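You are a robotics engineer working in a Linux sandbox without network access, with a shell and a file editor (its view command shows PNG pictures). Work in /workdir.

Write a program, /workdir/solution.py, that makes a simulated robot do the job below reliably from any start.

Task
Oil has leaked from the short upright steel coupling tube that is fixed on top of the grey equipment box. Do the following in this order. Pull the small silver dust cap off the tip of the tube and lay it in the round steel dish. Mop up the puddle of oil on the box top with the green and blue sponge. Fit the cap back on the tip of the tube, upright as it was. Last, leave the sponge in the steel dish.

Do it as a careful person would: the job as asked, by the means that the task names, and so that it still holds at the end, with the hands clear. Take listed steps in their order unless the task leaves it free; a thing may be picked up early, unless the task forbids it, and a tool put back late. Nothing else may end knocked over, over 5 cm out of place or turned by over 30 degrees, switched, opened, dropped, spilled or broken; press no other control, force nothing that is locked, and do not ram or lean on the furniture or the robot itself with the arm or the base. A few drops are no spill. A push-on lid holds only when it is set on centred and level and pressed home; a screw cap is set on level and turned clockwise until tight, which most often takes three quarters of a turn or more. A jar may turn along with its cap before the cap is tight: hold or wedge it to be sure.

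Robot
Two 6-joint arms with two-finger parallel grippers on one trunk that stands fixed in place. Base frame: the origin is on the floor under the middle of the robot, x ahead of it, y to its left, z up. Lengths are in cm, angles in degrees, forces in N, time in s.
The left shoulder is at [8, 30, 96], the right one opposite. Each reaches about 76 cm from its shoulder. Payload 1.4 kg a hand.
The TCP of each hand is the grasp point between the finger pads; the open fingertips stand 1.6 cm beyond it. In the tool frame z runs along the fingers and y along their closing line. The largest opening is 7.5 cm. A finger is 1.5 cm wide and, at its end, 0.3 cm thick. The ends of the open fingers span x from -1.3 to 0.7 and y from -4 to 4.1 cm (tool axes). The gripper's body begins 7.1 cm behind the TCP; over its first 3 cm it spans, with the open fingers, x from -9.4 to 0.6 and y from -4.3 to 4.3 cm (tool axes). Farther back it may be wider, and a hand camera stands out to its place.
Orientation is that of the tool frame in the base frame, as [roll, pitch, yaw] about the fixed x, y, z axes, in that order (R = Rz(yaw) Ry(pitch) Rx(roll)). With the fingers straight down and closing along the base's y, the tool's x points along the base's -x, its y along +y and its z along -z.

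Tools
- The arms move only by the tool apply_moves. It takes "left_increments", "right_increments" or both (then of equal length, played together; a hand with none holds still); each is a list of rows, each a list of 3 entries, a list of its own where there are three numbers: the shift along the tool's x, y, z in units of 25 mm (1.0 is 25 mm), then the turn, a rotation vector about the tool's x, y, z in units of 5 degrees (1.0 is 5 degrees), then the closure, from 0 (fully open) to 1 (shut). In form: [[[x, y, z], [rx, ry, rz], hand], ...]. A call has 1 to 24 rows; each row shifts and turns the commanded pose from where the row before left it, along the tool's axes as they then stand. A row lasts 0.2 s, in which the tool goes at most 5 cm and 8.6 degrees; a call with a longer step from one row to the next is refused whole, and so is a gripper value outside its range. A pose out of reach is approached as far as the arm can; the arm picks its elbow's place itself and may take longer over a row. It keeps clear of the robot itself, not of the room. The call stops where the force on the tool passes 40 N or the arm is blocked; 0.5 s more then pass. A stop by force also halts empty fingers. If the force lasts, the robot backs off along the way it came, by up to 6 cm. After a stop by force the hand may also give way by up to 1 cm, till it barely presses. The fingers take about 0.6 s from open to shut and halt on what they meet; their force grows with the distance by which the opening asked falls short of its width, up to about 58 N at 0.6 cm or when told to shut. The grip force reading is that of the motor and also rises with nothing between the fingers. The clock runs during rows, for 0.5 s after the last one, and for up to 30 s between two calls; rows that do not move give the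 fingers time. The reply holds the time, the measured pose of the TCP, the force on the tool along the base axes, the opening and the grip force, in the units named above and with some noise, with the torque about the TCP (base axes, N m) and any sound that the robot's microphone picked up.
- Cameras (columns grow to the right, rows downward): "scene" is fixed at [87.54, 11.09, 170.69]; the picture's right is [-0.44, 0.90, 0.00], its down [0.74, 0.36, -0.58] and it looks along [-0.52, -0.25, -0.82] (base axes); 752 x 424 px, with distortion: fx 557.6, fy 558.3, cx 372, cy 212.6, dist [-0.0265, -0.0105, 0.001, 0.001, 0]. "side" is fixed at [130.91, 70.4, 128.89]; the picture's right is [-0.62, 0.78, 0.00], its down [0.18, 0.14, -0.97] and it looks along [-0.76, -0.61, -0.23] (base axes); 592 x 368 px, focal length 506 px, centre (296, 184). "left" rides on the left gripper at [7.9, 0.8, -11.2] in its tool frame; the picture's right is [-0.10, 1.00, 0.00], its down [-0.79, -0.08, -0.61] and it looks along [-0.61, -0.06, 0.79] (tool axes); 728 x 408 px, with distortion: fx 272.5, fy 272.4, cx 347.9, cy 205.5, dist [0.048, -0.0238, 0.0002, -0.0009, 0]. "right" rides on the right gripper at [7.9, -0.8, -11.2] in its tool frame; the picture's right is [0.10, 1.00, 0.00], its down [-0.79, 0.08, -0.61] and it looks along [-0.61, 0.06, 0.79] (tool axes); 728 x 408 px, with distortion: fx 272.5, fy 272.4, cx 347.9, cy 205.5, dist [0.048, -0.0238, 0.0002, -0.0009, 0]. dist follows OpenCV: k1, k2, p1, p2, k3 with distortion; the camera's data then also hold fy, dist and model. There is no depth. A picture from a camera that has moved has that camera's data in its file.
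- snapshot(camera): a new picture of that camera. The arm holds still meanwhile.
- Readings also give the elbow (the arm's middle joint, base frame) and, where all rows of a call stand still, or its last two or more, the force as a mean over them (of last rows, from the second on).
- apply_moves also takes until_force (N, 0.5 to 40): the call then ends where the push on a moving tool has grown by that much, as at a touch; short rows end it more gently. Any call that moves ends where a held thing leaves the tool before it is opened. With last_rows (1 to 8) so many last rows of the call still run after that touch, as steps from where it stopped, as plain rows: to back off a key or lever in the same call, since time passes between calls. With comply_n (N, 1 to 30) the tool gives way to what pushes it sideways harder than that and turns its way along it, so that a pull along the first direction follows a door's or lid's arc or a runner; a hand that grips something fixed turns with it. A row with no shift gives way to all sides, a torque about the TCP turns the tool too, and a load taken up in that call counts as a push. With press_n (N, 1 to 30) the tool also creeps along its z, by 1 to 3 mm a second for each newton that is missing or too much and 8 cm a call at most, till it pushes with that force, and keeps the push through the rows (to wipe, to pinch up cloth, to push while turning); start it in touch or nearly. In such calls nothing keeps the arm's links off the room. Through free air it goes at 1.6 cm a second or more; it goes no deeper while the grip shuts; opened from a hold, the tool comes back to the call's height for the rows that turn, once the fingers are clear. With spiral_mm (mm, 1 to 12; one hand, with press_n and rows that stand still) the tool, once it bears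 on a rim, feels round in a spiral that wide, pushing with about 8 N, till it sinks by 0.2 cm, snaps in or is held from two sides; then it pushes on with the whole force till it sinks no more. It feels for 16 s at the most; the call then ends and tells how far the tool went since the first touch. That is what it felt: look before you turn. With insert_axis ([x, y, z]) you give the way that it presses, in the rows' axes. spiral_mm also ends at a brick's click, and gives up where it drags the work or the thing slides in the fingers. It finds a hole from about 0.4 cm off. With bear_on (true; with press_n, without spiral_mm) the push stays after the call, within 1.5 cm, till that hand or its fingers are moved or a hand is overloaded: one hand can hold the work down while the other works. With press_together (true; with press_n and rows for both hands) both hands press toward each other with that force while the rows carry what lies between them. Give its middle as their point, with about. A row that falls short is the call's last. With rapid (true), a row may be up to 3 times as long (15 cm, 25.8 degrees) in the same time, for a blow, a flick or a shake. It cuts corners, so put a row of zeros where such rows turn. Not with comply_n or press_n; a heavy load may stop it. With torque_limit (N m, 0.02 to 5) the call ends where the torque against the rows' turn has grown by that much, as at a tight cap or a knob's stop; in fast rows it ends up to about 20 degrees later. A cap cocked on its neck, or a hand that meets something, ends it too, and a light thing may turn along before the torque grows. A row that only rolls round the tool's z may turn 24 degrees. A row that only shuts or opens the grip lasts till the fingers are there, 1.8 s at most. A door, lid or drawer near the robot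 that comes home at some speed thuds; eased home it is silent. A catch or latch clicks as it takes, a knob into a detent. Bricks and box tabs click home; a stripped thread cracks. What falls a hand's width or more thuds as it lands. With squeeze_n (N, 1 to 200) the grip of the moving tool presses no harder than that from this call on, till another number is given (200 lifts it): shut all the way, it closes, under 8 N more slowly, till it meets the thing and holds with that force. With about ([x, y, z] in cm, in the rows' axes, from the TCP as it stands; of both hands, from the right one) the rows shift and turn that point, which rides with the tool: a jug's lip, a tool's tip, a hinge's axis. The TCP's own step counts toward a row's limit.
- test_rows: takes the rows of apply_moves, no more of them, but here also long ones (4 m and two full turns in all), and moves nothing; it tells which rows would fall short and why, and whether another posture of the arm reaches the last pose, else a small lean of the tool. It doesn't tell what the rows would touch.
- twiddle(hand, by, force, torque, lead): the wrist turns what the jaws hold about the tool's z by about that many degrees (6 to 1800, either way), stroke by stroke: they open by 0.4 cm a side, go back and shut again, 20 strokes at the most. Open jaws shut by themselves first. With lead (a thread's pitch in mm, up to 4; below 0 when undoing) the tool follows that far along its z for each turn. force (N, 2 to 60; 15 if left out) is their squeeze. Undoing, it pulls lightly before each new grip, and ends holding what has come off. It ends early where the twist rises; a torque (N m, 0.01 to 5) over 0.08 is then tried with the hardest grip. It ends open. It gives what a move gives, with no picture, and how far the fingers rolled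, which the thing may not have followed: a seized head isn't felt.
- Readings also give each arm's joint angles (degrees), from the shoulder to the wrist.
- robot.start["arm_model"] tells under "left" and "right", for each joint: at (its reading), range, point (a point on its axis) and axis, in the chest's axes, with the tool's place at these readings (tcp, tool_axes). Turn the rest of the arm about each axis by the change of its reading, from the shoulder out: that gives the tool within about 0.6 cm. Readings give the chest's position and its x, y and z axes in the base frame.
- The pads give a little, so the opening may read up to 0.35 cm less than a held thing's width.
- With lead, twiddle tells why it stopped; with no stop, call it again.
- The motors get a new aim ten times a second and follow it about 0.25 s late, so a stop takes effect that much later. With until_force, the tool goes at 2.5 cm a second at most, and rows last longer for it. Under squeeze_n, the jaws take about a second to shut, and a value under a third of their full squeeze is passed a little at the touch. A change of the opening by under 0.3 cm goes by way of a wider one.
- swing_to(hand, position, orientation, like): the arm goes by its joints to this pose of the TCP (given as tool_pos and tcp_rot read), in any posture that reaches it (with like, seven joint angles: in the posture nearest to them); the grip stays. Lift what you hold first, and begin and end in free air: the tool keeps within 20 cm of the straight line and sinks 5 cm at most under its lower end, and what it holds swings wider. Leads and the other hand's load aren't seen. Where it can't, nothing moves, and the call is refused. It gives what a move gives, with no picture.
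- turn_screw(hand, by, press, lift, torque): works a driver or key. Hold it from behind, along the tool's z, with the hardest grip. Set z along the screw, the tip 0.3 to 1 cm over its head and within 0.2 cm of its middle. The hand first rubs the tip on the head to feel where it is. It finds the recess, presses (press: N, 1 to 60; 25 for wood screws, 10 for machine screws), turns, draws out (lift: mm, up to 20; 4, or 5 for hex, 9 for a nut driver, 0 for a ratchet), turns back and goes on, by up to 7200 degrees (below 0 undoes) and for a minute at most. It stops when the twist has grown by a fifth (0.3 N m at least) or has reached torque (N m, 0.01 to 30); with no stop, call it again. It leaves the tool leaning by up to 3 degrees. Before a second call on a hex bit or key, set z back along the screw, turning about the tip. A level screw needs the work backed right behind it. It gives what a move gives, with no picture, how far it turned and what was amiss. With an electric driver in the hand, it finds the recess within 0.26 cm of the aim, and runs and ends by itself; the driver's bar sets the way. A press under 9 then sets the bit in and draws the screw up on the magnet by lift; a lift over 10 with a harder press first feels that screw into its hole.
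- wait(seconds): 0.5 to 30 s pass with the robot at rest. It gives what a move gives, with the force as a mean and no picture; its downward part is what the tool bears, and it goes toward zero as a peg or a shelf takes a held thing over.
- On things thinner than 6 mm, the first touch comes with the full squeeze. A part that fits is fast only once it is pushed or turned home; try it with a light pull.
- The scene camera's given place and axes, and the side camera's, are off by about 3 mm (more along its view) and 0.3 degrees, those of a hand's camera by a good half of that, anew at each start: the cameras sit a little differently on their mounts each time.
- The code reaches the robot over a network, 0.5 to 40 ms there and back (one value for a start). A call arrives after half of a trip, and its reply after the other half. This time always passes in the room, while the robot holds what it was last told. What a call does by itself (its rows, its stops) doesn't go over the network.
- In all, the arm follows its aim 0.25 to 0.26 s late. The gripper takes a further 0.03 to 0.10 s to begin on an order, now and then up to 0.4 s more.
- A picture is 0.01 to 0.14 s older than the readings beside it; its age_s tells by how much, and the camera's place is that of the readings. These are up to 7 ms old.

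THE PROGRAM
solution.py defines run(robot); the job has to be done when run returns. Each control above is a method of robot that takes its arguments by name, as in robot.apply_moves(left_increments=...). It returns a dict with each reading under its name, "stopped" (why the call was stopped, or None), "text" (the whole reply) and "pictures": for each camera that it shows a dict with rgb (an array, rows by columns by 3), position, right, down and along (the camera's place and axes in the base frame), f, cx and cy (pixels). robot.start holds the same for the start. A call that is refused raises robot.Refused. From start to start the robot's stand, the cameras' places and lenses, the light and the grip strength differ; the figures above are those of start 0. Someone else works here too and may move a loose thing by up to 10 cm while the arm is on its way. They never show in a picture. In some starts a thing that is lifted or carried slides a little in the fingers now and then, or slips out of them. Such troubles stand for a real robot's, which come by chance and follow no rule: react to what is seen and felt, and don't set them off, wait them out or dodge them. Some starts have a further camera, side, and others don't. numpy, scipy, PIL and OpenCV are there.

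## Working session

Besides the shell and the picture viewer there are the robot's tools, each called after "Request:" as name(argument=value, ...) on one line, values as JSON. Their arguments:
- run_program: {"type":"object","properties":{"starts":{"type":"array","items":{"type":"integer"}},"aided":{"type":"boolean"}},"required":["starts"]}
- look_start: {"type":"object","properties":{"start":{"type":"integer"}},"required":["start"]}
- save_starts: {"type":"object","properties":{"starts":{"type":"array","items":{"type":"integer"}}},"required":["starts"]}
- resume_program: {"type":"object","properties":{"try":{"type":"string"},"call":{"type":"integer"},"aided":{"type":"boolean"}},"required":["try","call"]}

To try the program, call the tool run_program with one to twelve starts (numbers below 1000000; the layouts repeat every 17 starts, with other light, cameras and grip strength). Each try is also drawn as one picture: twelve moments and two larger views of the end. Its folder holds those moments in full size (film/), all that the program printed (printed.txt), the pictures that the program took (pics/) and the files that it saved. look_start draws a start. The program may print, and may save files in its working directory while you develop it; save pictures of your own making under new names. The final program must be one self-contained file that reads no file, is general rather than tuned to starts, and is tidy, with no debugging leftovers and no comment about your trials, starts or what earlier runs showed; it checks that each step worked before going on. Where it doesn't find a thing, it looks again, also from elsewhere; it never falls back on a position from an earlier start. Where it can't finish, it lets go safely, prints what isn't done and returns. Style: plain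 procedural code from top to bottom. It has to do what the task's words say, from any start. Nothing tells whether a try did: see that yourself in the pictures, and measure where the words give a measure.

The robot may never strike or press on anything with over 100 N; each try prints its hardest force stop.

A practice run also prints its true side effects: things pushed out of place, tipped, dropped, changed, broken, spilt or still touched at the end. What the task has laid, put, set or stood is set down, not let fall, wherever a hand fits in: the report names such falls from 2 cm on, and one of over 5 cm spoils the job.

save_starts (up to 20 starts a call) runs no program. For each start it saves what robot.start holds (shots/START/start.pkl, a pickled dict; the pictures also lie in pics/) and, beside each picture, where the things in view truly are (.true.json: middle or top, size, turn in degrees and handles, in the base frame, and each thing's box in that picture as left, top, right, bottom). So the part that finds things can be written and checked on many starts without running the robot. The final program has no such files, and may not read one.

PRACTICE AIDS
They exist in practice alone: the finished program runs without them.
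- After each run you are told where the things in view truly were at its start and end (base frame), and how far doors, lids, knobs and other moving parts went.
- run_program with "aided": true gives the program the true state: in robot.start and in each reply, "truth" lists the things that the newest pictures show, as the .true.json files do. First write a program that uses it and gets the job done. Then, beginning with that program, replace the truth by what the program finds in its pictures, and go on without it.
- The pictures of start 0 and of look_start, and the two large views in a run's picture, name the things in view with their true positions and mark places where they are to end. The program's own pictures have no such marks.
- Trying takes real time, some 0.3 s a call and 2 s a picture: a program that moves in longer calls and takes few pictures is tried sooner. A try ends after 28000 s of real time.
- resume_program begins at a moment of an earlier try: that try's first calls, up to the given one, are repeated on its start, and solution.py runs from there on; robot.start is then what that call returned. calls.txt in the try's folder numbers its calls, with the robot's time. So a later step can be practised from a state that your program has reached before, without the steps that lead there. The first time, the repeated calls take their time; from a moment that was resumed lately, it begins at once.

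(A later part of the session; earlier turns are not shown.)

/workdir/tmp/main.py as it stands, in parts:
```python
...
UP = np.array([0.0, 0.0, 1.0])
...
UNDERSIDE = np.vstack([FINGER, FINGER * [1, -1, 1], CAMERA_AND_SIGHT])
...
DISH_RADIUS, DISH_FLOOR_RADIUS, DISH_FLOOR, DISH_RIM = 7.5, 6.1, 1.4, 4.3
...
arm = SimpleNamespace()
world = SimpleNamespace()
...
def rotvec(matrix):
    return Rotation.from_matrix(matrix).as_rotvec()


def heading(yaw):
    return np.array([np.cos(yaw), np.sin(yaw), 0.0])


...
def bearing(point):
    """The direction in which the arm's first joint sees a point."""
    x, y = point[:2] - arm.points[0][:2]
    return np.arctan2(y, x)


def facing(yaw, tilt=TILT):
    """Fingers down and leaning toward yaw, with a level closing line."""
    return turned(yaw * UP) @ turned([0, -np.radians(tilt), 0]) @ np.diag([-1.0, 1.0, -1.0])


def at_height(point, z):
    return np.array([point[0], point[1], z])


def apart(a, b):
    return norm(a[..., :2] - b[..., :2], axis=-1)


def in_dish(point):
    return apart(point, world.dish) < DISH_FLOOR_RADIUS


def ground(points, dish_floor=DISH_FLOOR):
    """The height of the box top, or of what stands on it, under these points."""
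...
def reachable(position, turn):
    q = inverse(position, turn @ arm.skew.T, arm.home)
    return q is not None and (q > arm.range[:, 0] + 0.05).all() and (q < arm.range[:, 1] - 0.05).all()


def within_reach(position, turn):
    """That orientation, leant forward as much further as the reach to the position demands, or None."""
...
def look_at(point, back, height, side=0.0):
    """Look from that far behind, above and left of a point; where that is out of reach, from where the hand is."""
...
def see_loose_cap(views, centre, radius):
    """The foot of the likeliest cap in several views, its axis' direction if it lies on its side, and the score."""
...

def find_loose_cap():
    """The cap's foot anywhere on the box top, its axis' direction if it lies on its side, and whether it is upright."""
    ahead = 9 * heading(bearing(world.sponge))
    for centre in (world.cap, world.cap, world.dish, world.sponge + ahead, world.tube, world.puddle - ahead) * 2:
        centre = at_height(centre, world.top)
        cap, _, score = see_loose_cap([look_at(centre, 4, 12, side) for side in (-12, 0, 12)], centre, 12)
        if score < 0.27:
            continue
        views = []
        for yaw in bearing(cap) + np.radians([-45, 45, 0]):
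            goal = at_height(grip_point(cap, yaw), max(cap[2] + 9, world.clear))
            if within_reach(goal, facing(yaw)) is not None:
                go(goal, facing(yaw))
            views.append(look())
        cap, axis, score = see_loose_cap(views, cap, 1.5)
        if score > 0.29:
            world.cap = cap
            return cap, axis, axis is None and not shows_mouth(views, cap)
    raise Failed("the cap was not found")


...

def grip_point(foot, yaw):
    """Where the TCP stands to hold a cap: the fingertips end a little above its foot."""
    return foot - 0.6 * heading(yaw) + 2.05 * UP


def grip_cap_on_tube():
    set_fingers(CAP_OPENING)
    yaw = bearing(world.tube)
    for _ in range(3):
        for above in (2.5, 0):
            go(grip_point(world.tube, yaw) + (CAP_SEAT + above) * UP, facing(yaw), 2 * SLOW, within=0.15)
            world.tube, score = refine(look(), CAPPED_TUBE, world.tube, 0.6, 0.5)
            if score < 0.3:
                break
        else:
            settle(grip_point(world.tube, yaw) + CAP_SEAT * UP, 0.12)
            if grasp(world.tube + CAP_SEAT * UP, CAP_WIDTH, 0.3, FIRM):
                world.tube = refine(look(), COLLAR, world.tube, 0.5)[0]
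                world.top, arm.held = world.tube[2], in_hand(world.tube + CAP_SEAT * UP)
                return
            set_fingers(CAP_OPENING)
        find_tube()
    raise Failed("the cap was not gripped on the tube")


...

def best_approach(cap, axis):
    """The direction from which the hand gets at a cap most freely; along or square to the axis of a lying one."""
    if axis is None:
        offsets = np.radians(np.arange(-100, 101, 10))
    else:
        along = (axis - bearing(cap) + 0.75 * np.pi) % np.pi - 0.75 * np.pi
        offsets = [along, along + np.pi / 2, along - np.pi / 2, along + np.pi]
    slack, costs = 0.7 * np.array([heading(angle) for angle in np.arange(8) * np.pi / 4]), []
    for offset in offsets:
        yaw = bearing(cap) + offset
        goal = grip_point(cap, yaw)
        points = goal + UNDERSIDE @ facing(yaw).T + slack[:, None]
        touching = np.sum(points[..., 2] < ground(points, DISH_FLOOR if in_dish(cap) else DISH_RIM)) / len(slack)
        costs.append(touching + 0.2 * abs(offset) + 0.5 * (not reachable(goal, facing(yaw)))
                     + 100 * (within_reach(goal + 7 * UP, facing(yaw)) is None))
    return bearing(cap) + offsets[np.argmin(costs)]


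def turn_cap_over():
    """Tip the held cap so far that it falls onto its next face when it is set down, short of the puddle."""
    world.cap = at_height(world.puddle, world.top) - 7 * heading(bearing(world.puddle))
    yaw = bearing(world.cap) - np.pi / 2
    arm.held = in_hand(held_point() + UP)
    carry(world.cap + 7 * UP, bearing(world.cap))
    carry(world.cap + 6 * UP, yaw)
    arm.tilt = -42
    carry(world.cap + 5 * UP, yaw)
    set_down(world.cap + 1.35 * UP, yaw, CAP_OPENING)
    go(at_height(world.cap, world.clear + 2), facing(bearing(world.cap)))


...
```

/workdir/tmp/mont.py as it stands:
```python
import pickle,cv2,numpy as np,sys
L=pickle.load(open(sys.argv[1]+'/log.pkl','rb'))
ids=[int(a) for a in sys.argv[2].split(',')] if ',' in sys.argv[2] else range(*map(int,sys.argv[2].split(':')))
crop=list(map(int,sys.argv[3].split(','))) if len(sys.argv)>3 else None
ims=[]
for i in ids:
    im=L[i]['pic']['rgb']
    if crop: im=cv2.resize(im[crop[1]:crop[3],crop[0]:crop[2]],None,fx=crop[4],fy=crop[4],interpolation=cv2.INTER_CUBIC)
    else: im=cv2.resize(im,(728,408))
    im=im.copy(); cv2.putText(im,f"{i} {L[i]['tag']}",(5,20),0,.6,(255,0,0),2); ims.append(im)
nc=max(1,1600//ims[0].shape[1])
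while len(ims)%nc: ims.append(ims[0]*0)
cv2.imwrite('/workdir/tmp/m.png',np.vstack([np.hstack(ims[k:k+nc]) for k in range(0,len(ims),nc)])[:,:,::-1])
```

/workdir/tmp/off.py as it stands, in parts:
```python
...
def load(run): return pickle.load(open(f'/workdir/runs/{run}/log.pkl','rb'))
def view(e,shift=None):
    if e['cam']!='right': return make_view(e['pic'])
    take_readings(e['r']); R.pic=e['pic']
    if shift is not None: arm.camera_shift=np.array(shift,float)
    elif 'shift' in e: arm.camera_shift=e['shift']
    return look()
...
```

```bash
cd /workdir && awk '/== turn_cap_over/{n++} n==2' runs/018_start6/trace.txt | sed "s/ sponge\[[^/]*\/[A-Za-z0-9]*//; s/^ *//" | grep -v "^move\|^nudge" | cut -c1-150 | head -70
```

```text
== turn_cap_over
#109 t213.1 [44.72, -22.75, 94.49] [-179.0, 28.3, -168.7] gap 1.65/36.4  cap[44.7, -22.7, 93.5]/90
#110 t218.5 [44.94, -22.55, 93.73] [-178.6, 28.2, 146.5] gap 1.65/36.3  cap[44.9, -22.6, 92.6]/89
#111 t223.8 [45.12, -22.3, 93.36] [-178.3, 28.9, 102.5] gap 1.65/37.1  cap[45.1, -22.4, 92.1]/90
#112 t224.9 [45.14, -22.27, 93.34] [-178.4, 28.9, 101.8] gap 1.65/36.8  cap[45.1, -22.4, 92.1]/90
#113 t230.2 [45.26, -23.23, 92.51] [-178.5, -16.6, 101.3] gap 1.65/36.9  cap[45.3, -22.6, 91.8]/90
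#114 t233.4 [45.43, -23.7, 91.93] [-178.8, -42.9, 101.2] gap 1.65/36.7  cap[45.3, -22.8, 91.5]/89
#115 t235.1 [45.45, -23.66, 89.71] [-179.3, -42.9, 101.4] gap 1.65/37.1  cap[45.4, -22.8, 89.3]/89
#116 t236.6 [45.43, -23.6, 88.19] [178.8, -42.4, 102.4] gap 1.65/36.6  cap[45.4, -22.8, 87.8]/87
#117 t237.7 [45.43, -23.58, 88.14] [178.6, -42.7, 102.5] gap 1.65/36.9  cap[45.4, -22.7, 87.8]/87
#118 t238.8 [45.44, -23.46, 88.11] [177.8, -43.4, 102.7] gap 1.65/37.1  cap[45.4, -22.6, 87.8]/86
#119 t239.9 [45.44, -23.53, 88.16] [177.7, -43.6, 102.7] gap 1.65/36.5  cap[45.4, -22.6, 87.8]/86
#120 t241.7 [45.63, -23.43, 88.24] [176.9, -43.8, 103.0] gap 4.58/0.1  cap[45.4, -22.7, 87.7]/90
#121 t245.2 [45.63, -23.55, 94.38] [177.9, -44.0, 102.7] gap 4.58/0.0  cap[45.4, -22.7, 87.7]/90
#122 t250.6 [45.52, -23.11, 95.75] [164.8, 0.6, 154.8] gap 4.58/0.2  cap[45.4, -22.7, 87.7]/90
#123 t255.1 [45.26, -22.79, 96.67] [-179.1, 28.7, -169.1] gap 4.58/0.1  cap[45.4, -22.7, 87.7]/90
== find_loose_cap
#124 t258.0 [43.45, -35.25, 98.31] [-178.9, 28.6, 172.8] gap 4.58/0.1  cap[45.4, -22.7, 87.7]/90
shot 27 right find_loose_cap<fetch_cap<lay_cap_in_dish
#126 t261.0 [41.42, -23.59, 98.52] [-178.2, 29.2, -168.6] gap 4.58/0.0  cap[45.4, -22.7, 87.7]/90
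shot 28 right find_loose_cap<fetch_cap<lay_cap_in_dish
#128 t264.0 [38.97, -11.81, 98.12] [-178.5, 28.3, -150.0] gap 4.58/0.0  cap[45.4, -22.7, 87.7]/90
shot 29 right find_loose_cap<fetch_cap<lay_cap_in_dish
see_loose_cap [] -> ([ 45.79 -22.78  86.5 ], 0.00, 0.32)
#130 t271.3 [45.14, -22.5, 95.25] [-178.5, 28.6, 146.4] gap 4.58/0.0  cap[45.4, -22.7, 87.7]/90
#131 t272.2 [45.2, -22.57, 95.22] [-178.4, 28.6, 146.3] gap 4.58/0.0  cap[45.4, -22.7, 87.7]/90
shot 30 right find_loose_cap<fetch_cap<lay_cap_in_dish
#133 t277.6 [45.4, -23.0, 95.42] [-178.4, 29.7, -169.0] gap 4.58/0.1  cap[45.4, -22.7, 87.7]/90
#134 t282.9 [45.43, -23.47, 95.25] [-178.0, 29.8, -123.9] gap 4.58/0.1  cap[45.4, -22.7, 87.7]/90
#135 t283.6 [45.43, -23.48, 95.24] [-178.0, 29.8, -123.9] gap 4.58/0.1  cap[45.4, -22.7, 87.7]/90
shot 31 right find_loose_cap<fetch_cap<lay_cap_in_dish
#137 t289.0 [45.15, -23.13, 95.49] [-180.0, 28.5, -169.8] gap 4.58/0.0  cap[45.4, -22.7, 87.7]/90
#138 t289.7 [45.15, -23.13, 95.49] [-180.0, 28.5, -169.8] gap 4.58/0.1  cap[45.4, -22.7, 87.7]/90
shot 32 right find_loose_cap<fetch_cap<lay_cap_in_dish
see_loose_cap [] -> ([ 45.57 -22.84  86.5 ], 0.39, 0.42)
best_approach [] -> 0.39
#140 t292.0 [45.08, -23.19, 95.48] [-178.7, 28.9, -157.2] gap 4.58/0.1  cap[45.4, -22.7, 87.7]/90
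== grip_loose_cap
#141 t294.5 [43.7, -23.76, 91.64] [-178.3, 28.8, -156.8] gap 4.58/0.2  cap[45.4, -22.7, 87.7]/90
shot 33 right grip_loose_cap<fetch_cap<lay_cap_in_dish
search [] -> ([ 45.62 -22.76  86.5 ], 0.27)
#143 t297.0 [45.03, -23.25, 88.51] [-178.9, 28.6, -156.9] gap 4.58/0.1  cap[45.4, -22.7, 87.7]/90
shot 34 right grip_loose_cap<fetch_cap<lay_cap_in_dish
search [] -> ([ 45.55 -22.58  86.5 ], 0.22)
#145 t298.0 [44.98, -23.21, 88.52] [-178.9, 28.5, -156.9] gap 4.58/0.0  cap[45.4, -22.7, 87.7]/90
#146 t300.1 [44.94, -23.17, 88.52] [-178.9, 28.4, -156.7] gap 2.17/39.9  cap[45.6, -23.0, 87.7]/91
grasp [] -> True
#147 t303.5 [44.84, -23.36, 94.41] [-178.9, 28.1, -156.9] gap 2.17/39.4  cap[45.4, -23.0, 93.6]/91
```

```bash
cd /workdir && awk '/== fetch_cap/{n++} n>=1' runs/018_start7/trace.txt | sed "s/ sponge\[[^/]*\/[A-Za-z0-9]*//; s/^ *//" | grep "see_loose\|shot\|==" | cut -c1-100 | head -30
```

```text
== fetch_cap
== find_loose_cap
shot 25 right find_loose_cap<fetch_cap<pick_cap_from_dish<fit_cap_back
shot 26 right find_loose_cap<fetch_cap<pick_cap_from_dish<fit_cap_back
shot 27 right find_loose_cap<fetch_cap<pick_cap_from_dish<fit_cap_back
see_loose_cap [] -> ([47.42 -4.83 86.79], None, 0.21)
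shot 28 right find_loose_cap<fetch_cap<pick_cap_from_dish<fit_cap_back
shot 29 right find_loose_cap<fetch_cap<pick_cap_from_dish<fit_cap_back
shot 30 right find_loose_cap<fetch_cap<pick_cap_from_dish<fit_cap_back
see_loose_cap [] -> ([47.42 -4.83 86.79], None, 0.22)
shot 31 right find_loose_cap<fetch_cap<pick_cap_from_dish<fit_cap_back
shot 32 right find_loose_cap<fetch_cap<pick_cap_from_dish<fit_cap_back
shot 33 right find_loose_cap<fetch_cap<pick_cap_from_dish<fit_cap_back
see_loose_cap [] -> ([46.97 14.02 86.79], None, 0.21)
shot 34 right find_loose_cap<fetch_cap<pick_cap_from_dish<fit_cap_back
shot 35 right find_loose_cap<fetch_cap<pick_cap_from_dish<fit_cap_back
shot 36 right find_loose_cap<fetch_cap<pick_cap_from_dish<fit_cap_back
see_loose_cap [] -> ([47.27  2.5  88.19], 1.57, 0.21)
shot 37 right find_loose_cap<fetch_cap<pick_cap_from_dish<fit_cap_back
shot 38 right find_loose_cap<fetch_cap<pick_cap_from_dish<fit_cap_back
shot 39 right find_loose_cap<fetch_cap<pick_cap_from_dish<fit_cap_back
see_loose_cap [] -> ([ 59.45 -27.51  86.79], None, 0.22)
shot 40 right find_loose_cap<fetch_cap<pick_cap_from_dish<fit_cap_back
shot 41 right find_loose_cap<fetch_cap<pick_cap_from_dish<fit_cap_back
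shot 42 right find_loose_cap<fetch_cap<pick_cap_from_dish<fit_cap_back
see_loose_cap [] -> ([ 49.21 -29.7   86.79], 0.00, 0.18)
shot 43 right find_loose_cap<fetch_cap<pick_cap_from_dish<fit_cap_back
shot 44 right find_loose_cap<fetch_cap<pick_cap_from_dish<fit_cap_back
shot 45 right find_loose_cap<fetch_cap<pick_cap_from_dish<fit_cap_back
see_loose_cap [] -> ([47.42 -4.83 86.79], None, 0.20)
```

```bash
cd /workdir && python tmp/mont.py runs/018_start7 25,26,27,28,29,30 200,0,520,200,1 && python - <<'E'
import cv2
a=cv2.imread('/workdir/tmp/m.png'); cv2.imwrite('/workdir/tmp/m.png',cv2.resize(a[:200,:960],None,fx=1.6,fy=1.6,interpolation=cv2.INTER_CUBIC))
E
cat tmp/v8.py | head -40
```

```text
from multi import groups,cap_of,glob
from off import *
for run in sorted(glob.glob('../runs/016*')):
    for g in groups(run[8:]):
        vars(world).update(g[0]['world']); V=[view(e) for e in g]; c,tilt,c2=cap_of(g); wide=g[0]['tag'].startswith('_wide')
        centre=(np.array(g[0]['r']['right_tool_pos'])+4*heading(bearing(c))) if wide else c+[.4,.3,0]
        t0=time.time(); p,ax,sc=see_loose_cap(V,centre,12 if wide else 1.5)
        s=f"{tilt} {p-c} {ax} {sc:.2f} {time.time()-t0:.0f}s"
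        if wide: print(run[8:],s,'| empty',*[f"{see_loose_cap(V,q,4)[2]:.2f}" for q in (world.tube,world.sponge,world.puddle)],end=' || ')
        else: print(s,shows_mouth(V,p) if ax is None else '',round(np.degrees(best_approach(p,ax)-bearing(p))))
```

View /workdir/tmp/m.png

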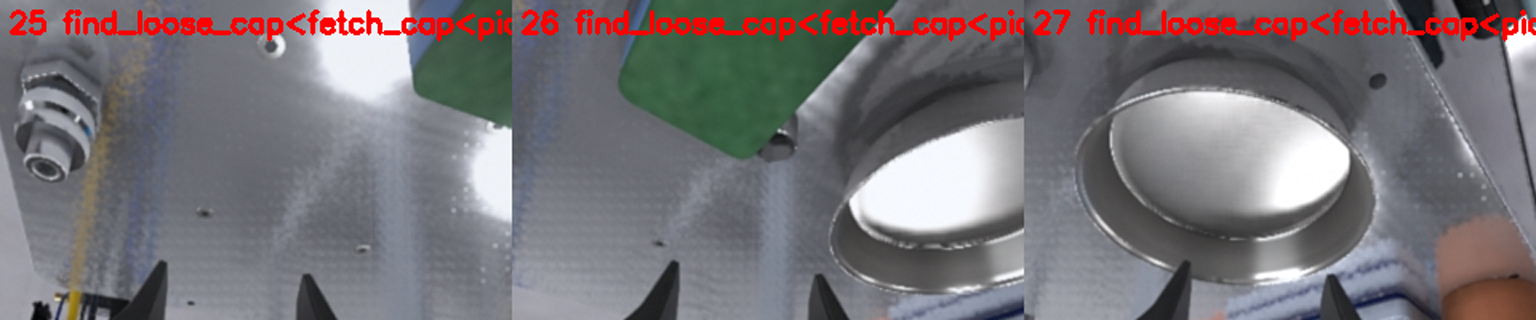

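```bash
cd /workdir && python - <<'E'
p='tmp/main.py'; s=open(p).read()
def rep(a,b):
    global s
    assert s.count(a)==1,(s.count(a),a)
    s=s.replace(a,b)
a=s.index('def best_approach('); b=s.index('def turn_cap_over(')
s=s[:a]+s[b:]
rep('''def find_loose_cap():''','''def best_approach(cap, axis=None):
    """The direction from which the hand gets at a cap most freely; along the axis of a lying one, or else square to it."""
    if axis is None:
        offsets = np.radians(sorted(range(-100, 101, 20), key=abs))
    else:
        along = (axis - bearing(cap) + 0.75 * np.pi) % np.pi - 0.75 * np.pi
        offsets = along + np.radians([0, 90, -90, 180])
    slack = 0.7 * np.array([heading(angle) for angle in np.arange(8) * np.pi / 4])
    yaws, costs = bearing(cap) + offsets, []
    for rank, yaw in enumerate(yaws):
        goal = grip_point(cap, yaw)
        points = goal + UNDERSIDE @ facing(yaw).T + slack[:, None]
        touching = np.sum(points[..., 2] < ground(points, DISH_FLOOR if in_dish(cap) else DISH_RIM)) / len(slack)
        costs.append(touching + 0.04 * rank + 0.5 * (not reachable(goal, facing(yaw)))
                     + 100 * (within_reach(goal + 7 * UP, facing(yaw)) is None))
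    return yaws[np.argmin(costs)]


def find_loose_cap():''')
rep('''        cap, _, score = see_loose_cap([look_at(centre, 4, 12, side) for side in (-12, 0, 12)], centre, 12)
        if score < 0.27:
            continue
        views = []
        for yaw in bearing(cap) + np.radians([-45, 45, 0]):
''','''        cap = see_loose_cap([look_at(centre, 4, 12, side) for side in (-12, 0, 12)], centre, 12)[0]
        views = []
        for yaw in best_approach(cap) + np.radians([-40, 40, 0]):
''')
rep('''(world.cap, world.cap, world.dish, world.sponge + ahead, world.tube, world.puddle - ahead) * 2:''','''(world.cap, world.sponge + ahead, world.dish, world.tube, world.puddle - ahead) * 2:''')
# grip_point is geometry that both finding and gripping use
a=s.index('def grip_point('); b=s.index('def grip_cap_on_tube(')
g=s[a:b]; s=s[:a]+s[b:]
rep('def in_dish(point):',g+'def in_dish(point):')
open(p,'w').write(s)
E
cat > tmp/ba2.py <<'E'
from off import *
L=load('018_start7'); e=L[26]
vars(world).update(e['world'])
cap=np.array([47.42,-5.2,86.79]); y=best_approach(cap); print(np.degrees([y,y-bearing(cap)]))
for run,i in (('018_start6',30),('018_start1',25),('018_start5',45)):
    vars(world).update(load(run)[i]['world'])
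    cap=at_height(world.puddle, world.top) - 7 * heading(bearing(world.puddle))
    print([round(np.degrees(best_approach(cap,a)-bearing(cap))) for a in np.arange(8)*np.pi/8], np.degrees(bearing(cap)))
E
cd tmp && python ba2.py
```

```text
[30.91  0.  ]
[-11, 12, 34, -33, -101, -78, -56, -33] 10.725281514040281
[-11, 11, 34, -34, -101, -79, -56, -34] 11.380936143421167
[-19, 4, 26, -41, -19, -86, -64, -41] 18.52063420155007
```

```bash
cd /workdir && (cat tmp/main.py tmp/dev.py; echo "_SEED, _DO = 0, (1, 1)"; cat tmp/slips.py) > solution.py; python -m pyflakes tmp/main.py 2>&1 | head; python -c "import ast;ast.parse(open('/workdir/solution.py').read())"
```

```text
python3.13: No module named pyflakes
```

Request:
run_program(starts=[1,5,6,7], aided=true)

```text
start 1: the program ran to its end; ended at 550 s after 306 calls; force stops 0; side effects: parts dish was pushed out of place; picture: runs/019_start1/film.png
truly, at the start (base frame, cm): coupling dust cap middle [55.0, -26.5, 90.9], turned 0.0 degrees; parts dish top [43.4, 5.0, 88.0], turned 0.0 degrees; sponge middle [42.4, -10.0, 88.2]; antenna middle [55.3, -31.7, 70.0], turned to 0.0 degrees (shut 0.0, open 180.0); round locating nest middle [38.0, 31.0, 90.7], turned 0.0 degrees; pendant stop button middle [31.1, -8.0, 80.3], slid to 0.0 (shut 0.0, open 0.5); emergency stop button middle [68.7, -32.7, 74.9], slid to 0.0 (shut 0.0, open 0.6); steel parts dish middle [43.4, 5.0, 88.7], turned 0.0 degrees; blue reset button middle [68.8, -30.6, 68.7], slid to -0.0 (shut 0.0, open 0.3); sealed kit pack middle [54.5, 30.5, 90.6], turned 1.0 degrees; sealed kit pack middle [54.3, 30.5, 87.9], turned 0.0 degrees; cordless control pendant middle [30.8, 1.0, 67.5], turned -90.0 degrees; pendant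 power switch middle [31.1, 10.0, 79.5], turned to 90.0 degrees (shut 0.0, open 90.0)
truly, at the end (base frame, cm): coupling dust cap middle [55.0, -26.5, 90.9], turned 57.0 degrees; parts dish top [49.0, 8.4, 88.0], turned -61.0 degrees; sponge middle [49.2, 8.6, 89.6]; steel parts dish middle [49.0, 8.4, 88.7], turned -61.0 degrees; pendant power switch middle [31.1, 10.0, 79.5], turned to 90.0 degrees (shut 0.0, open 90.0); round locating nest middle [38.0, 31.0, 90.7], turned 0.0 degrees; pendant stop button middle [31.1, -8.0, 80.3], slid to 0.0 (shut 0.0, open 0.5); sealed kit pack middle [54.5, 30.5, 90.6], turned 1.0 degrees; sealed kit pack middle [54.3, 30.5, 87.9], turned 0.0 degrees; cordless control pendant middle [30.8, 1.0, 67.5], turned -90.0 degrees; oblong locating nest middle [71.9, 31.5, 90.7], turned 1.0 degrees
truly, parts that move: antenna turns from 0 (shut) to 180 (open) degrees: 0 at the start, 0 to 0 on the way, 0 at the end; pendant stop button slides from 0 (shut) to 5 (open) mm: 0 at the start, 0 to 0 on the way, 0 at the end; emergency stop button slides from 0 (shut) to 6 (open) mm: 0 at the start, 0 to 0 on the way, 0 at the end; blue reset button slides from 0 (shut) to 3 (open) mm: -0 at the start, -0 to -0 on the way, -0 at the end; pendant power switch turns from 0 (shut) to 90 (open) degrees: 90 at the start, 90 to 90 on the way, 90 at the end; equipment box door turns from 0 (shut) to 110 (open) degrees: -0 at the start, -0 to -0 on the way, -0 at the end
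plan {'cap': ('set_down_in_dish', 0.73, 0), 'sponge': ('wipe', 0.75, 0)}
dropped cap at [45.04, -2.42, 94.15] -> cap[49.5, -1.2, 87.7]/90 sponge[42.3, -10.0, 88.2]/None
Something slipped out of the fingers.
dropped sponge at [41.77, -18.34, 90.69] -> cap[49.2, 8.7, 88.8]/0 sponge[42.7, -18.0, 88.3]/None
Something slipped out of the fingers.
calls 306 t 549.8 cpu 20 sounds [(22, 'pop'), (275, 'snap')] stops []

start 5: the program ran to its end; ended at 566 s after 298 calls; force stops 0; side effects: none; picture: runs/019_start5/film.png
truly, at the start (base frame, cm): coupling dust cap middle [55.0, -21.5, 90.9], turned 0.0 degrees; parts dish top [43.4, 10.0, 88.0], turned 0.0 degrees; sponge middle [42.4, -5.0, 88.2]; pendant power switch middle [31.1, 15.0, 79.5], turned to 90.0 degrees (shut 0.0, open 90.0); round locating nest middle [38.0, 36.0, 90.7], turned 0.0 degrees; steel parts dish middle [43.4, 10.0, 88.7], turned 0.0 degrees; antenna middle [55.3, -26.7, 70.0], turned to 0.0 degrees (shut 0.0, open 180.0); sealed kit pack middle [54.3, 35.5, 87.9], turned 0.0 degrees; sealed kit pack middle [54.5, 35.5, 90.6], turned 1.0 degrees; cordless control pendant middle [30.8, 6.0, 67.5], turned -90.0 degrees; pendant stop button middle [31.1, -3.0, 80.3], slid to 0.0 (shut 0.0, open 0.5); emergency stop button middle [68.7, -27.7, 74.9], slid to 0.0 (shut 0.0, open 0.6); blue reset button middle [68.8, -25.6, 68.7], slid to -0.0 (shut 0.0, open 0.3); oblong locating nest middle [71.9, 36.5, 90.7], turned 1.0 degrees
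truly, at the end (base frame, cm): coupling dust cap middle [55.0, -21.5, 90.9], turned -53.0 degrees; parts dish top [43.4, 10.0, 88.0], turned 0.0 degrees; sponge middle [43.7, 10.2, 89.6]; steel parts dish middle [43.4, 10.0, 88.7], turned 0.0 degrees; round locating nest middle [38.0, 36.0, 90.7], turned 0.0 degrees; pendant stop button middle [31.1, -3.0, 80.3], slid to 0.0 (shut 0.0, open 0.5); pendant power switch middle [31.1, 15.0, 79.5], turned to 90.0 degrees (shut 0.0, open 90.0); sealed kit pack middle [54.5, 35.5, 90.6], turned 1.0 degrees; sealed kit pack middle [54.3, 35.5, 87.9], turned 0.0 degrees; cordless control pendant middle [30.8, 6.0, 67.5], turned -90.0 degrees; oblong locating nest middle [71.9, 36.5, 90.7], turned 1.0 degrees
truly, parts that move: pendant power switch turns from 0 (shut) to 90 (open) degrees: 90 at the start, 90 to 90 on the way, 90 at the end; antenna turns from 0 (shut) to 180 (open) degrees: 0 at the start, 0 to 0 on the way, 0 at the end; pendant stop button slides from 0 (shut) to 5 (open) mm: 0 at the start, 0 to 0 on the way, 0 at the end; emergency stop button slides from 0 (shut) to 6 (open) mm: 0 at the start, 0 to 0 on the way, 0 at the end; blue reset button slides from 0 (shut) to 3 (open) mm: -0 at the start, -0 to -0 on the way, -0 at the end; equipment box isolator turns from 0 (shut) to 90 (open) degrees: 90 at the start, 90 to 90 on the way, 90 at the end
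plan {'cap': ('set_cap_on_tube', 0.53, 1), 'sponge': ('wipe', 0.34, 0)}
dropped sponge at [41.76, -9.58, 90.24] -> cap[43.4, 9.9, 88.8]/0 sponge[42.2, -8.9, 88.2]/None
Something slipped out of the fingers.
dropped cap at [48.88, -6.59, 95.01] -> cap[52.8, -1.5, 87.4]/180 sponge[42.9, -5.5, 88.2]/None
Something slipped out of the fingers.
calls 298 t 566.4 cpu 19 sounds [(24, 'pop'), (269, 'snap')] stops []

start 6: the program ran to its end; ended at 546 s after 293 calls; force stops 0; side effects: none; picture: runs/019_start6/film.png
truly, at the start (base frame, cm): coupling dust cap middle [60.0, -26.5, 90.9], turned 0.0 degrees; parts dish top [48.4, 5.0, 88.0], turned 0.0 degrees; sponge middle [47.4, -10.0, 88.2]; round locating nest middle [43.0, 31.0, 90.7], turned 0.0 degrees; pendant power switch middle [36.1, 10.0, 79.5], turned to 90.0 degrees (shut 0.0, open 90.0); pendant stop button middle [36.1, -8.0, 80.3], slid to 0.0 (shut 0.0, open 0.5); antenna middle [60.3, -31.7, 70.0], turned to 0.0 degrees (shut 0.0, open 180.0); sealed kit pack middle [59.3, 30.5, 87.9], turned 0.0 degrees; sealed kit pack middle [59.5, 30.5, 90.6], turned 1.0 degrees; steel parts dish middle [48.4, 5.0, 88.7], turned 0.0 degrees; cordless control pendant middle [35.8, 1.0, 67.5], turned -90.0 degrees; blue reset button middle [73.8, -30.6, 68.7], slid to -0.0 (shut 0.0, open 0.3)
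truly, at the end (base frame, cm): coupling dust cap middle [60.0, -26.5, 90.9], turned -124.0 degrees; parts dish top [48.4, 5.0, 88.0], turned 0.0 degrees; sponge middle [48.8, 5.5, 89.6]; steel parts dish middle [48.4, 5.0, 88.7], turned 0.0 degrees; pendant stop button middle [36.1, -8.0, 80.3], slid to 0.0 (shut 0.0, open 0.5); pendant power switch middle [36.1, 10.0, 79.5], turned to 90.0 degrees (shut 0.0, open 90.0); round locating nest middle [43.0, 31.0, 90.7], turned 0.0 degrees; cordless control pendant middle [35.8, 1.0, 67.5], turned -90.0 degrees; sealed kit pack middle [59.5, 30.5, 90.6], turned 1.0 degrees; sealed kit pack middle [59.3, 30.5, 87.9], turned 0.0 degrees
truly, parts that move: pendant power switch turns from 0 (shut) to 90 (open) degrees: 90 at the start, 90 to 90 on the way, 90 at the end; pendant stop button slides from 0 (shut) to 5 (open) mm: 0 at the start, 0 to 0 on the way, 0 at the end; antenna turns from 0 (shut) to 180 (open) degrees: 0 at the start, 0 to 0 on the way, 0 at the end; blue reset button slides from 0 (shut) to 3 (open) mm: -0 at the start, -0 to -0 on the way, -0 at the end; emergency stop button slides from 0 (shut) to 6 (open) mm: 0 at the start, 0 to 0 on the way, 0 at the end
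plan {'cap': ('set_down_in_dish', 0.64, 1), 'sponge': ('set_down_in_dish', 0.44, 0)}
dropped cap at [52.02, -5.7, 93.64] -> cap[58.5, -8.1, 87.4]/180 sponge[47.4, -10.0, 88.2]/None
Something slipped out of the fingers.
dropped sponge at [47.66, -3.35, 94.54] -> cap[60.0, -26.5, 90.9]/0 sponge[47.8, -6.5, 88.2]/None
Something slipped out of the fingers.
calls 293 t 546.2 cpu 18 sounds [(25, 'pop'), (239, 'snap')] stops []

start 7: the program ran to its end; ended at 567 s after 293 calls; force stops 0; side effects: none; picture: runs/019_start7/film.png
truly, at the start (base frame, cm): coupling dust cap middle [55.0, -26.5, 90.9], turned 0.0 degrees; parts dish top [43.4, 5.0, 88.0], turned 0.0 degrees; sponge middle [42.4, -10.0, 88.2]; round locating nest middle [38.0, 31.0, 90.7], turned 0.0 degrees; sealed kit pack middle [54.3, 30.5, 87.9], turned 0.0 degrees; sealed kit pack middle [54.5, 30.5, 90.6], turned 1.0 degrees; antenna middle [55.3, -31.7, 70.0], turned to 0.0 degrees (shut 0.0, open 180.0); pendant stop button middle [31.1, -8.0, 80.3], slid to 0.0 (shut 0.0, open 0.5); emergency stop button middle [68.7, -32.7, 74.9], slid to 0.0 (shut 0.0, open 0.6); steel parts dish middle [43.4, 5.0, 88.7], turned 0.0 degrees; blue reset button middle [68.8, -30.6, 68.7], slid to -0.0 (shut 0.0, open 0.3); oblong locating nest middle [71.9, 31.5, 90.7], turned 1.0 degrees; cordless control pendant middle [30.8, 1.0, 67.5], turned -90.0 degrees
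truly, at the end (base frame, cm): coupling dust cap middle [55.0, -26.5, 90.9], turned 133.0 degrees; parts dish top [43.4, 5.0, 88.0], turned 0.0 degrees; sponge middle [43.8, 5.3, 89.6]; steel parts dish middle [43.4, 5.0, 88.7], turned 0.0 degrees; round locating nest middle [38.0, 31.0, 90.7], turned 0.0 degrees; pendant stop button middle [31.1, -8.0, 80.3], slid to 0.0 (shut 0.0, open 0.5); pendant power switch middle [31.1, 10.0, 79.5], turned to 90.0 degrees (shut 0.0, open 90.0); sealed kit pack middle [54.5, 30.5, 90.6], turned 1.0 degrees; sealed kit pack middle [54.3, 30.5, 87.9], turned 0.0 degrees; cordless control pendant middle [30.8, 1.0, 67.5], turned -90.0 degrees; oblong locating nest middle [71.9, 31.5, 90.7], turned 1.0 degrees
truly, parts that move: antenna turns from 0 (shut) to 180 (open) degrees: 0 at the start, 0 to 0 on the way, 0 at the end; pendant stop button slides from 0 (shut) to 5 (open) mm: 0 at the start, 0 to 0 on the way, 0 at the end; emergency stop button slides from 0 (shut) to 6 (open) mm: 0 at the start, 0 to 0 on the way, 0 at the end; blue reset button slides from 0 (shut) to 3 (open) mm: -0 at the start, -0 to -0 on the way, -0 at the end; pendant power switch turns from 0 (shut) to 90 (open) degrees: 90 at the start, 90 to 90 on the way, 90 at the end
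plan {'cap': ('set_cap_on_tube', 0.45, 0), 'sponge': ('leave_sponge_in_dish', 0.81, 0)}
dropped cap at [47.08, -6.49, 94.94] -> cap[47.7, -5.3, 87.4]/180 sponge[42.7, -9.8, 88.2]/None
Something slipped out of the fingers.
dropped sponge at [41.92, -9.64, 95.94] -> cap[55.0, -26.5, 90.9]/0 sponge[42.7, -9.8, 88.2]/None
Something slipped out of the fingers.
calls 293 t 566.7 cpu 19 sounds [(21, 'pop'), (244, 'snap')] stops []
```

```bash
cd /workdir && python - <<'E'
import pickle,numpy as np
C=pickle.load(open('runs/019_start1/calls.pkl','rb')); prev=None
for c in C:
    for o in c['r'].get('truth') or []:
        if o['name']=='steel parts dish':
            x=np.array(o['centre'])
            if prev is None or np.linalg.norm(x-prev)>.15: print(c['n'],x,o.get('yaw'),c['r']['right_tool_pos'],c['r']['right_tcp_rot'],c['r']['right_finger_gap'])
            prev=x
E
awk '/== fetch_cap/{n++} n>=1' runs/019_start1/trace.txt | sed "s/ sponge\[[^/]*\/[A-Za-z0-9]*//; s/^ *//" | grep -v "^move\|^nudge" | cut -c1-130 | head -60
```

```text
1 [43.4  5.  88.7] 0.0 [39.78, -29.89, 88.56] [-179.7, 0.2, -179.4] 7.5
72 [43.6  5.  88.9] -2.0 [47.75, -0.08, 91.75] [179.9, 30.3, 157.6] 4.57
73 [43.7  5.4 88.7] -7.0 [47.09, -0.3, 91.48] [-178.5, 29.2, 158.7] 4.57
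79 [45.3  4.8 90.4] -11.0 [48.34, -1.1, 89.31] [-177.3, 29.5, 160.1] 4.57
80 [45.8  4.9 90.5] -11.0 [48.78, -0.87, 89.23] [-178.9, 30.4, 159.2] 4.57
82 [46.2  5.2 90.5] -11.0 [49.19, -0.61, 89.09] [-179.9, 31.2, 158.6] 4.57
83 [47.   5.6 90.5] -12.0 [49.72, -0.28, 88.92] [178.1, 32.4, 157.2] 4.57
85 [46.9  6.2 90.1] -17.0 [49.61, 0.04, 89.44] [177.8, 32.3, 157.6] 4.22
87 [47.1  6.1 90.2] -18.0 [49.4, -0.17, 89.0] [178.4, 31.8, 157.8] 4.47
88 [47.4  6.  90.4] -21.0 [49.22, -0.31, 88.71] [178.7, 31.6, 157.7] 4.48
91 [47.9  6.2 90.4] -34.0 [48.72, -0.78, 88.73] [-179.9, 30.8, 158.0] 4.48
93 [49.9  7.7 88.9] -68.0 [48.28, 0.96, 90.42] [175.4, 29.2, 157.8] 0.74
94 [49.3  7.5 88.7] -59.0 [48.68, -0.44, 89.64] [178.1, 30.0, 157.7] 4.55
123 [49.   8.4 88.7] -61.0 [52.62, -1.32, 88.68] [-177.6, 29.3, -109.8] 4.51
== fetch_cap
#37 t55.3 [50.93, -26.73, 98.34] [-178.3, 28.7, -174.7] gap 4.57/0.1  cap[49.5, -1.2, 87.7]/90
== find_loose_cap
#38 t58.2 [48.86, -14.51, 98.23] [-178.3, 29.3, -159.3] gap 4.57/0.2  cap[49.5, -1.2, 87.7]/90
shot 11 right find_loose_cap<fetch_cap<lay_cap_in_dish
#40 t61.1 [41.91, -4.69, 98.46] [-178.9, 29.6, -144.1] gap 4.57/0.0  cap[49.5, -1.2, 87.7]/90
shot 12 right find_loose_cap<fetch_cap<lay_cap_in_dish
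#42 t64.1 [34.94, 4.9, 98.16] [-179.2, 29.3, -129.2] gap 4.57/0.1  cap[49.5, -1.2, 87.7]/90
shot 13 right find_loose_cap<fetch_cap<lay_cap_in_dish
see_loose_cap [] -> ([50.04 -0.62 86.51], 1.18, 0.26)
best_approach [] -> 2.33
#44 t71.1 [48.29, -0.33, 95.58] [-177.9, 30.3, -90.1] gap 4.57/0.0  cap[49.5, -1.2, 87.7]/90
#45 t73.2 [50.01, -1.15, 95.31] [-178.0, 30.6, -85.1] gap 4.57/0.0  cap[49.5, -1.2, 87.7]/90
shot 14 right find_loose_cap<fetch_cap<lay_cap_in_dish
shot 15 right find_loose_cap<fetch_cap<lay_cap_in_dish
#48 t78.8 [50.33, -1.06, 95.92] [-160.1, 24.9, -36.9] gap 4.57/0.2  cap[49.5, -1.2, 87.7]/90
#49 t79.5 [50.33, -1.06, 95.92] [-160.1, 24.9, -36.9] gap 4.57/0.1  cap[49.5, -1.2, 87.7]/90
shot 16 right find_loose_cap<fetch_cap<lay_cap_in_dish
see_loose_cap [] -> ([49.42 -1.08 86.51], 1.18, 0.29)
#51 t85.0 [51.15, -7.88, 96.34] [-166.0, 31.5, -86.8] gap 4.57/0.0  cap[49.5, -1.2, 87.7]/90
#52 t90.3 [52.39, -17.2, 98.16] [-178.4, 30.1, -158.2] gap 4.57/0.1  cap[49.5, -1.2, 87.7]/90
#53 t92.5 [52.55, -18.06, 98.15] [-179.4, 29.3, -165.1] gap 4.57/0.1  cap[49.5, -1.2, 87.7]/90
shot 17 right find_loose_cap<fetch_cap<lay_cap_in_dish
#55 t95.2 [46.84, -7.55, 98.36] [-178.5, 29.3, -150.5] gap 4.57/0.1  cap[49.5, -1.2, 87.7]/90
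shot 18 right find_loose_cap<fetch_cap<lay_cap_in_dish
#57 t98.2 [40.92, 2.91, 98.22] [-179.0, 29.2, -136.2] gap 4.57/0.1  cap[49.5, -1.2, 87.7]/90
shot 19 right find_loose_cap<fetch_cap<lay_cap_in_dish
see_loose_cap [] -> ([49.98 -0.88 86.51], 1.18, 0.23)
best_approach [] -> 2.33
#59 t105.0 [48.39, -0.69, 95.85] [-177.7, 30.4, -94.1] gap 4.57/0.0  cap[49.5, -1.2, 87.7]/90
#60 t107.3 [50.02, -1.44, 95.37] [-177.2, 30.3, -85.0] gap 4.57/0.0  cap[49.5, -1.2, 87.7]/90
shot 20 right find_loose_cap<fetch_cap<lay_cap_in_dish
shot 21 right find_loose_cap<fetch_cap<lay_cap_in_dish
#63 t112.8 [50.33, -1.35, 95.46] [-160.1, 25.0, -37.1] gap 4.57/0.1  cap[49.5, -1.2, 87.7]/90
#64 t113.5 [50.33, -1.36, 95.45] [-160.1, 25.0, -37.1] gap 4.57/0.0  cap[49.5, -1.2, 87.7]/90
shot 22 right find_loose_cap<fetch_cap<lay_cap_in_dish
see_loose_cap [] -> ([49.44 -1.02 86.51], 1.18, 0.31)
best_approach [] -> -0.39
#66 t119.2 [50.14, -1.29, 95.22] [-162.0, 30.7, -76.6] gap 4.57/0.1  cap[49.5, -1.2, 87.7]/90
#67 t124.5 [49.62, -1.18, 95.22] [-168.7, 34.3, -127.0] gap 4.57/0.0  cap[49.5, -1.2, 87.7]/90
#68 t129.8 [49.16, -0.88, 95.33] [-177.5, 31.7, 176.1] gap 4.57/0.2  cap[49.5, -1.2, 87.7]/90
#69 t133.2 [48.95, -0.84, 95.41] [-179.0, 29.3, 158.4] gap 4.57/0.1  cap[49.5, -1.2, 87.7]/90
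== grip_loose_cap
#70 t136.5 [47.88, -0.15, 92.27] [-180.0, 30.1, 157.6] gap 4.57/0.1  cap[49.5, -1.2, 87.7]/90
#71 t137.6 [47.81, 0.02, 92.07] [179.8, 30.3, 157.8] gap 4.57/0.0  cap[49.5, -1.2, 87.7]/90
#72 t138.7 [47.75, -0.08, 91.75] [179.9, 30.3, 157.6] gap 4.57/0.2  cap[49.5, -1.2, 87.7]/90
#73 t139.6 [47.09, -0.3, 91.48] [-178.5, 29.2, 158.7] gap 4.57/0.2  cap[49.5, -1.2, 87.7]/90
#74 t140.5 [47.23, -0.37, 91.34] [-178.6, 29.1, 158.5] gap 4.57/0.1  cap[49.5, -1.2, 87.7]/90
#75 t141.4 [47.35, -0.26, 91.28] [-178.9, 29.1, 158.5] gap 4.57/0.1  cap[49.5, -1.2, 87.7]/90
#76 t142.3 [47.36, -0.27, 91.29] [-178.9, 29.1, 158.5] gap 4.57/0.1  cap[49.5, -1.2, 87.7]/90
#77 t143.3 [47.45, -0.2, 91.49] [-179.0, 29.2, 158.4] gap 4.57/0.1  cap[49.5, -1.2, 87.7]/90
shot 23 right grip_loose_cap<fetch_cap<lay_cap_in_dish
search [] -> ([49.54 -0.18 86.51], 0.05)
#79 t145.7 [48.34, -1.1, 89.31] [-177.3, 29.5, 160.1] gap 4.57/0.3  cap[52.2, -2.0, 87.7]/90
#80 t146.8 [48.78, -0.87, 89.23] [-178.9, 30.4, 159.2] gap 4.57/0.3  cap[52.8, -2.2, 87.7]/90
#81 t147.9 [48.79, -0.85, 89.19] [-178.9, 30.4, 159.2] gap 4.57/0.0  cap[52.8, -2.2, 87.7]/90
#82 t149.0 [49.19, -0.61, 89.09] [-179.9, 31.2, 158.6] gap 4.57/0.0  cap[52.8, -2.2, 87.7]/90
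#83 t150.1 [49.72, -0.28, 88.92] [178.1, 32.4, 157.2] gap 4.57/0.4  cap[52.8, -2.2, 87.7]/90
#84 t151.4 [49.58, -0.28, 88.89] [178.3, 32.3, 157.2] gap 4.55/0.7  cap[52.8, -2.2, 87.7]/90
#85 t152.8 [49.61, 0.04, 89.44] [177.8, 32.3, 157.6] gap 4.22/0.1  cap[52.8, -2.2, 87.7]/90
```

```bash
cd /workdir/tmp && cat > ba3.py <<'E'
from off import *
L=load('019_start1'); e=L[22]
vars(world).update(e['world']); view(e)
cap=np.array([49.44,-1.02,86.51]); print(world.dish, apart(cap,world.dish), np.degrees(bearing(cap)))
slack = 0.7 * np.array([heading(angle) for angle in np.arange(8) * np.pi / 4])
for off in list(range(-140,141,20))+[67.5-np.degrees(bearing(cap))+k for k in (0,90,-90,-180)]:
    yaw=bearing(cap)+np.radians(off); goal=grip_point(cap,yaw)
    points = goal + UNDERSIDE @ facing(yaw).T + slack[:, None]
    t=(points[..., 2] < ground(points,DISH_RIM))
    lean=lambda g:(lambda w:None if w is None else round(np.degrees(norm(rotvec(w@facing(yaw).T)))))(within_reach(g,facing(yaw)))
    depth=np.clip(DISH_RADIUS-apart(points,world.dish),0,None)*t
    print(round(off),t.mean(0).sum().round(2),depth.mean(0).max().round(2),lean(goal),lean(goal+7*UP),t.mean(0))
print(np.degrees(arm.range))
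E
python ba3.py
```

```text
[42.99  4.48 86.7 ] 8.475211406503126 33.70832621864186
-140 5.12 3.65 None None [0.   0.   0.   0.   0.   1.   1.   1.   0.75 0.75 0.   0.   0.   0.38 0.25]
-120 5.0 3.61 None None [0.   0.   0.   0.   0.   1.   1.   1.   0.25 0.   0.   0.   0.   1.   0.75]
-100 4.62 2.6 12 18 [0.   0.   0.   0.   0.   0.62 1.   1.   0.   0.   0.   0.   0.   1.   1.  ]
-80 3.88 3.39 4 10 [0.   0.   0.38 0.   0.   0.   0.5  1.   0.   0.   0.   0.   0.   1.   1.  ]
-60 4.0 3.16 0 2 [0.25 0.75 1.   0.   0.   0.   0.   0.   0.   0.   0.   0.   0.   1.   1.  ]
-40 4.75 3.05 0 0 [0.75 1.   1.   0.   0.   0.   0.   0.   0.   0.   0.   0.   0.   1.   1.  ]
-20 5.25 3.78 0 0 [1.   1.   1.   0.5  0.38 0.   0.   0.   0.   0.   0.   0.   0.   0.75 0.62]
0 5.12 3.3 0 0 [1.   1.   1.   1.   1.   0.   0.   0.   0.   0.   0.   0.   0.   0.   0.12]
20 5.0 1.95 0 0 [1. 1. 1. 1. 1. 0. 0. 0. 0. 0. 0. 0. 0. 0. 0.]
40 4.62 2.34 0 0 [1.   1.   0.62 1.   1.   0.   0.   0.   0.   0.   0.   0.   0.   0.   0.  ]
60 3.0 2.23 0 2 [0.62 0.38 0.   1.   1.   0.   0.   0.   0.   0.   0.   0.   0.   0.   0.  ]
80 2.12 1.53 2 10 [0.12 0.   0.   1.   1.   0.   0.   0.   0.   0.   0.   0.   0.   0.   0.  ]
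100 1.88 0.52 10 18 [0.   0.   0.   0.5  0.75 0.   0.   0.   0.25 0.38 0.   0.   0.   0.   0.  ]
120 1.75 0.95 None None [0.   0.   0.   0.   0.   0.   0.   0.   0.75 1.   0.   0.   0.   0.   0.  ]
140 2.5 1.88 None None [0.  0.  0.  0.  0.  0.5 0.  0.  1.  1.  0.  0.  0.  0.  0. ]
34 5.0 2.24 0 0 [1. 1. 1. 1. 1. 0. 0. 0. 0. 0. 0. 0. 0. 0. 0.]
124 2.0 1.15 None None [0. 0. 0. 0. 0. 0. 0. 0. 1. 1. 0. 0. 0. 0. 0.]
-56 4.25 3.0 0 0 [0.5  0.75 1.   0.   0.   0.   0.   0.   0.   0.   0.   0.   0.   1.   1.  ]
-146 5.25 3.41 None None [0.   0.   0.   0.   0.   1.   1.   1.   1.   1.   0.   0.   0.   0.   0.25]
[[-148.  173.]
 [ -88.  118.]
 [   2.  175.]
 [ -88.   88.]
 [   2.  178.]
 [-118.  118.]]
```

```bash
cd /workdir && python - <<'E'
p='tmp/main.py'; s=open(p).read()
def rep(a,b):
    global s
    assert s.count(a)==1,(s.count(a),a)
    s=s.replace(a,b)
rep('''    """The direction from which the hand gets at a cap most freely; along the axis of a lying one, or else square to it."""
    if axis is None:
        offsets = np.radians(sorted(range(-100, 101, 20), key=abs))
    else:
        along = (axis - bearing(cap) + 0.75 * np.pi) % np.pi - 0.75 * np.pi
        offsets = along + np.radians([0, 90, -90, 180])
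''','''    """The direction from which the hand gets at a cap most freely. A lying one is best taken along its axis."""
    offsets = np.radians(sorted(range(-100, 101, 20), key=abs))
    if axis is not None:
        along = (axis - bearing(cap) + 0.75 * np.pi) % np.pi - 0.75 * np.pi
        offsets = np.r_[along + np.radians([0, 90, -90, 180]), offsets]
''')
rep('''        views = []
        for yaw in best_approach(cap) + np.radians([-40, 40, 0]):
''','''        views, freest = [], np.clip(best_approach(cap), bearing(cap) - 0.7, bearing(cap) + 0.7)
        for yaw in freest + np.radians([-40, 40, 0]):
''')
open(p,'w').write(s)
E
cp tmp/main.py tmp/main_v5.py; (cat tmp/main.py tmp/dev.py; echo "_SEED, _DO = 0, (1, 1)"; cat tmp/slips.py) > solution.py; python -c "import ast;ast.parse(open('/workdir/solution.py').read())"
```

```text
(no output)
```

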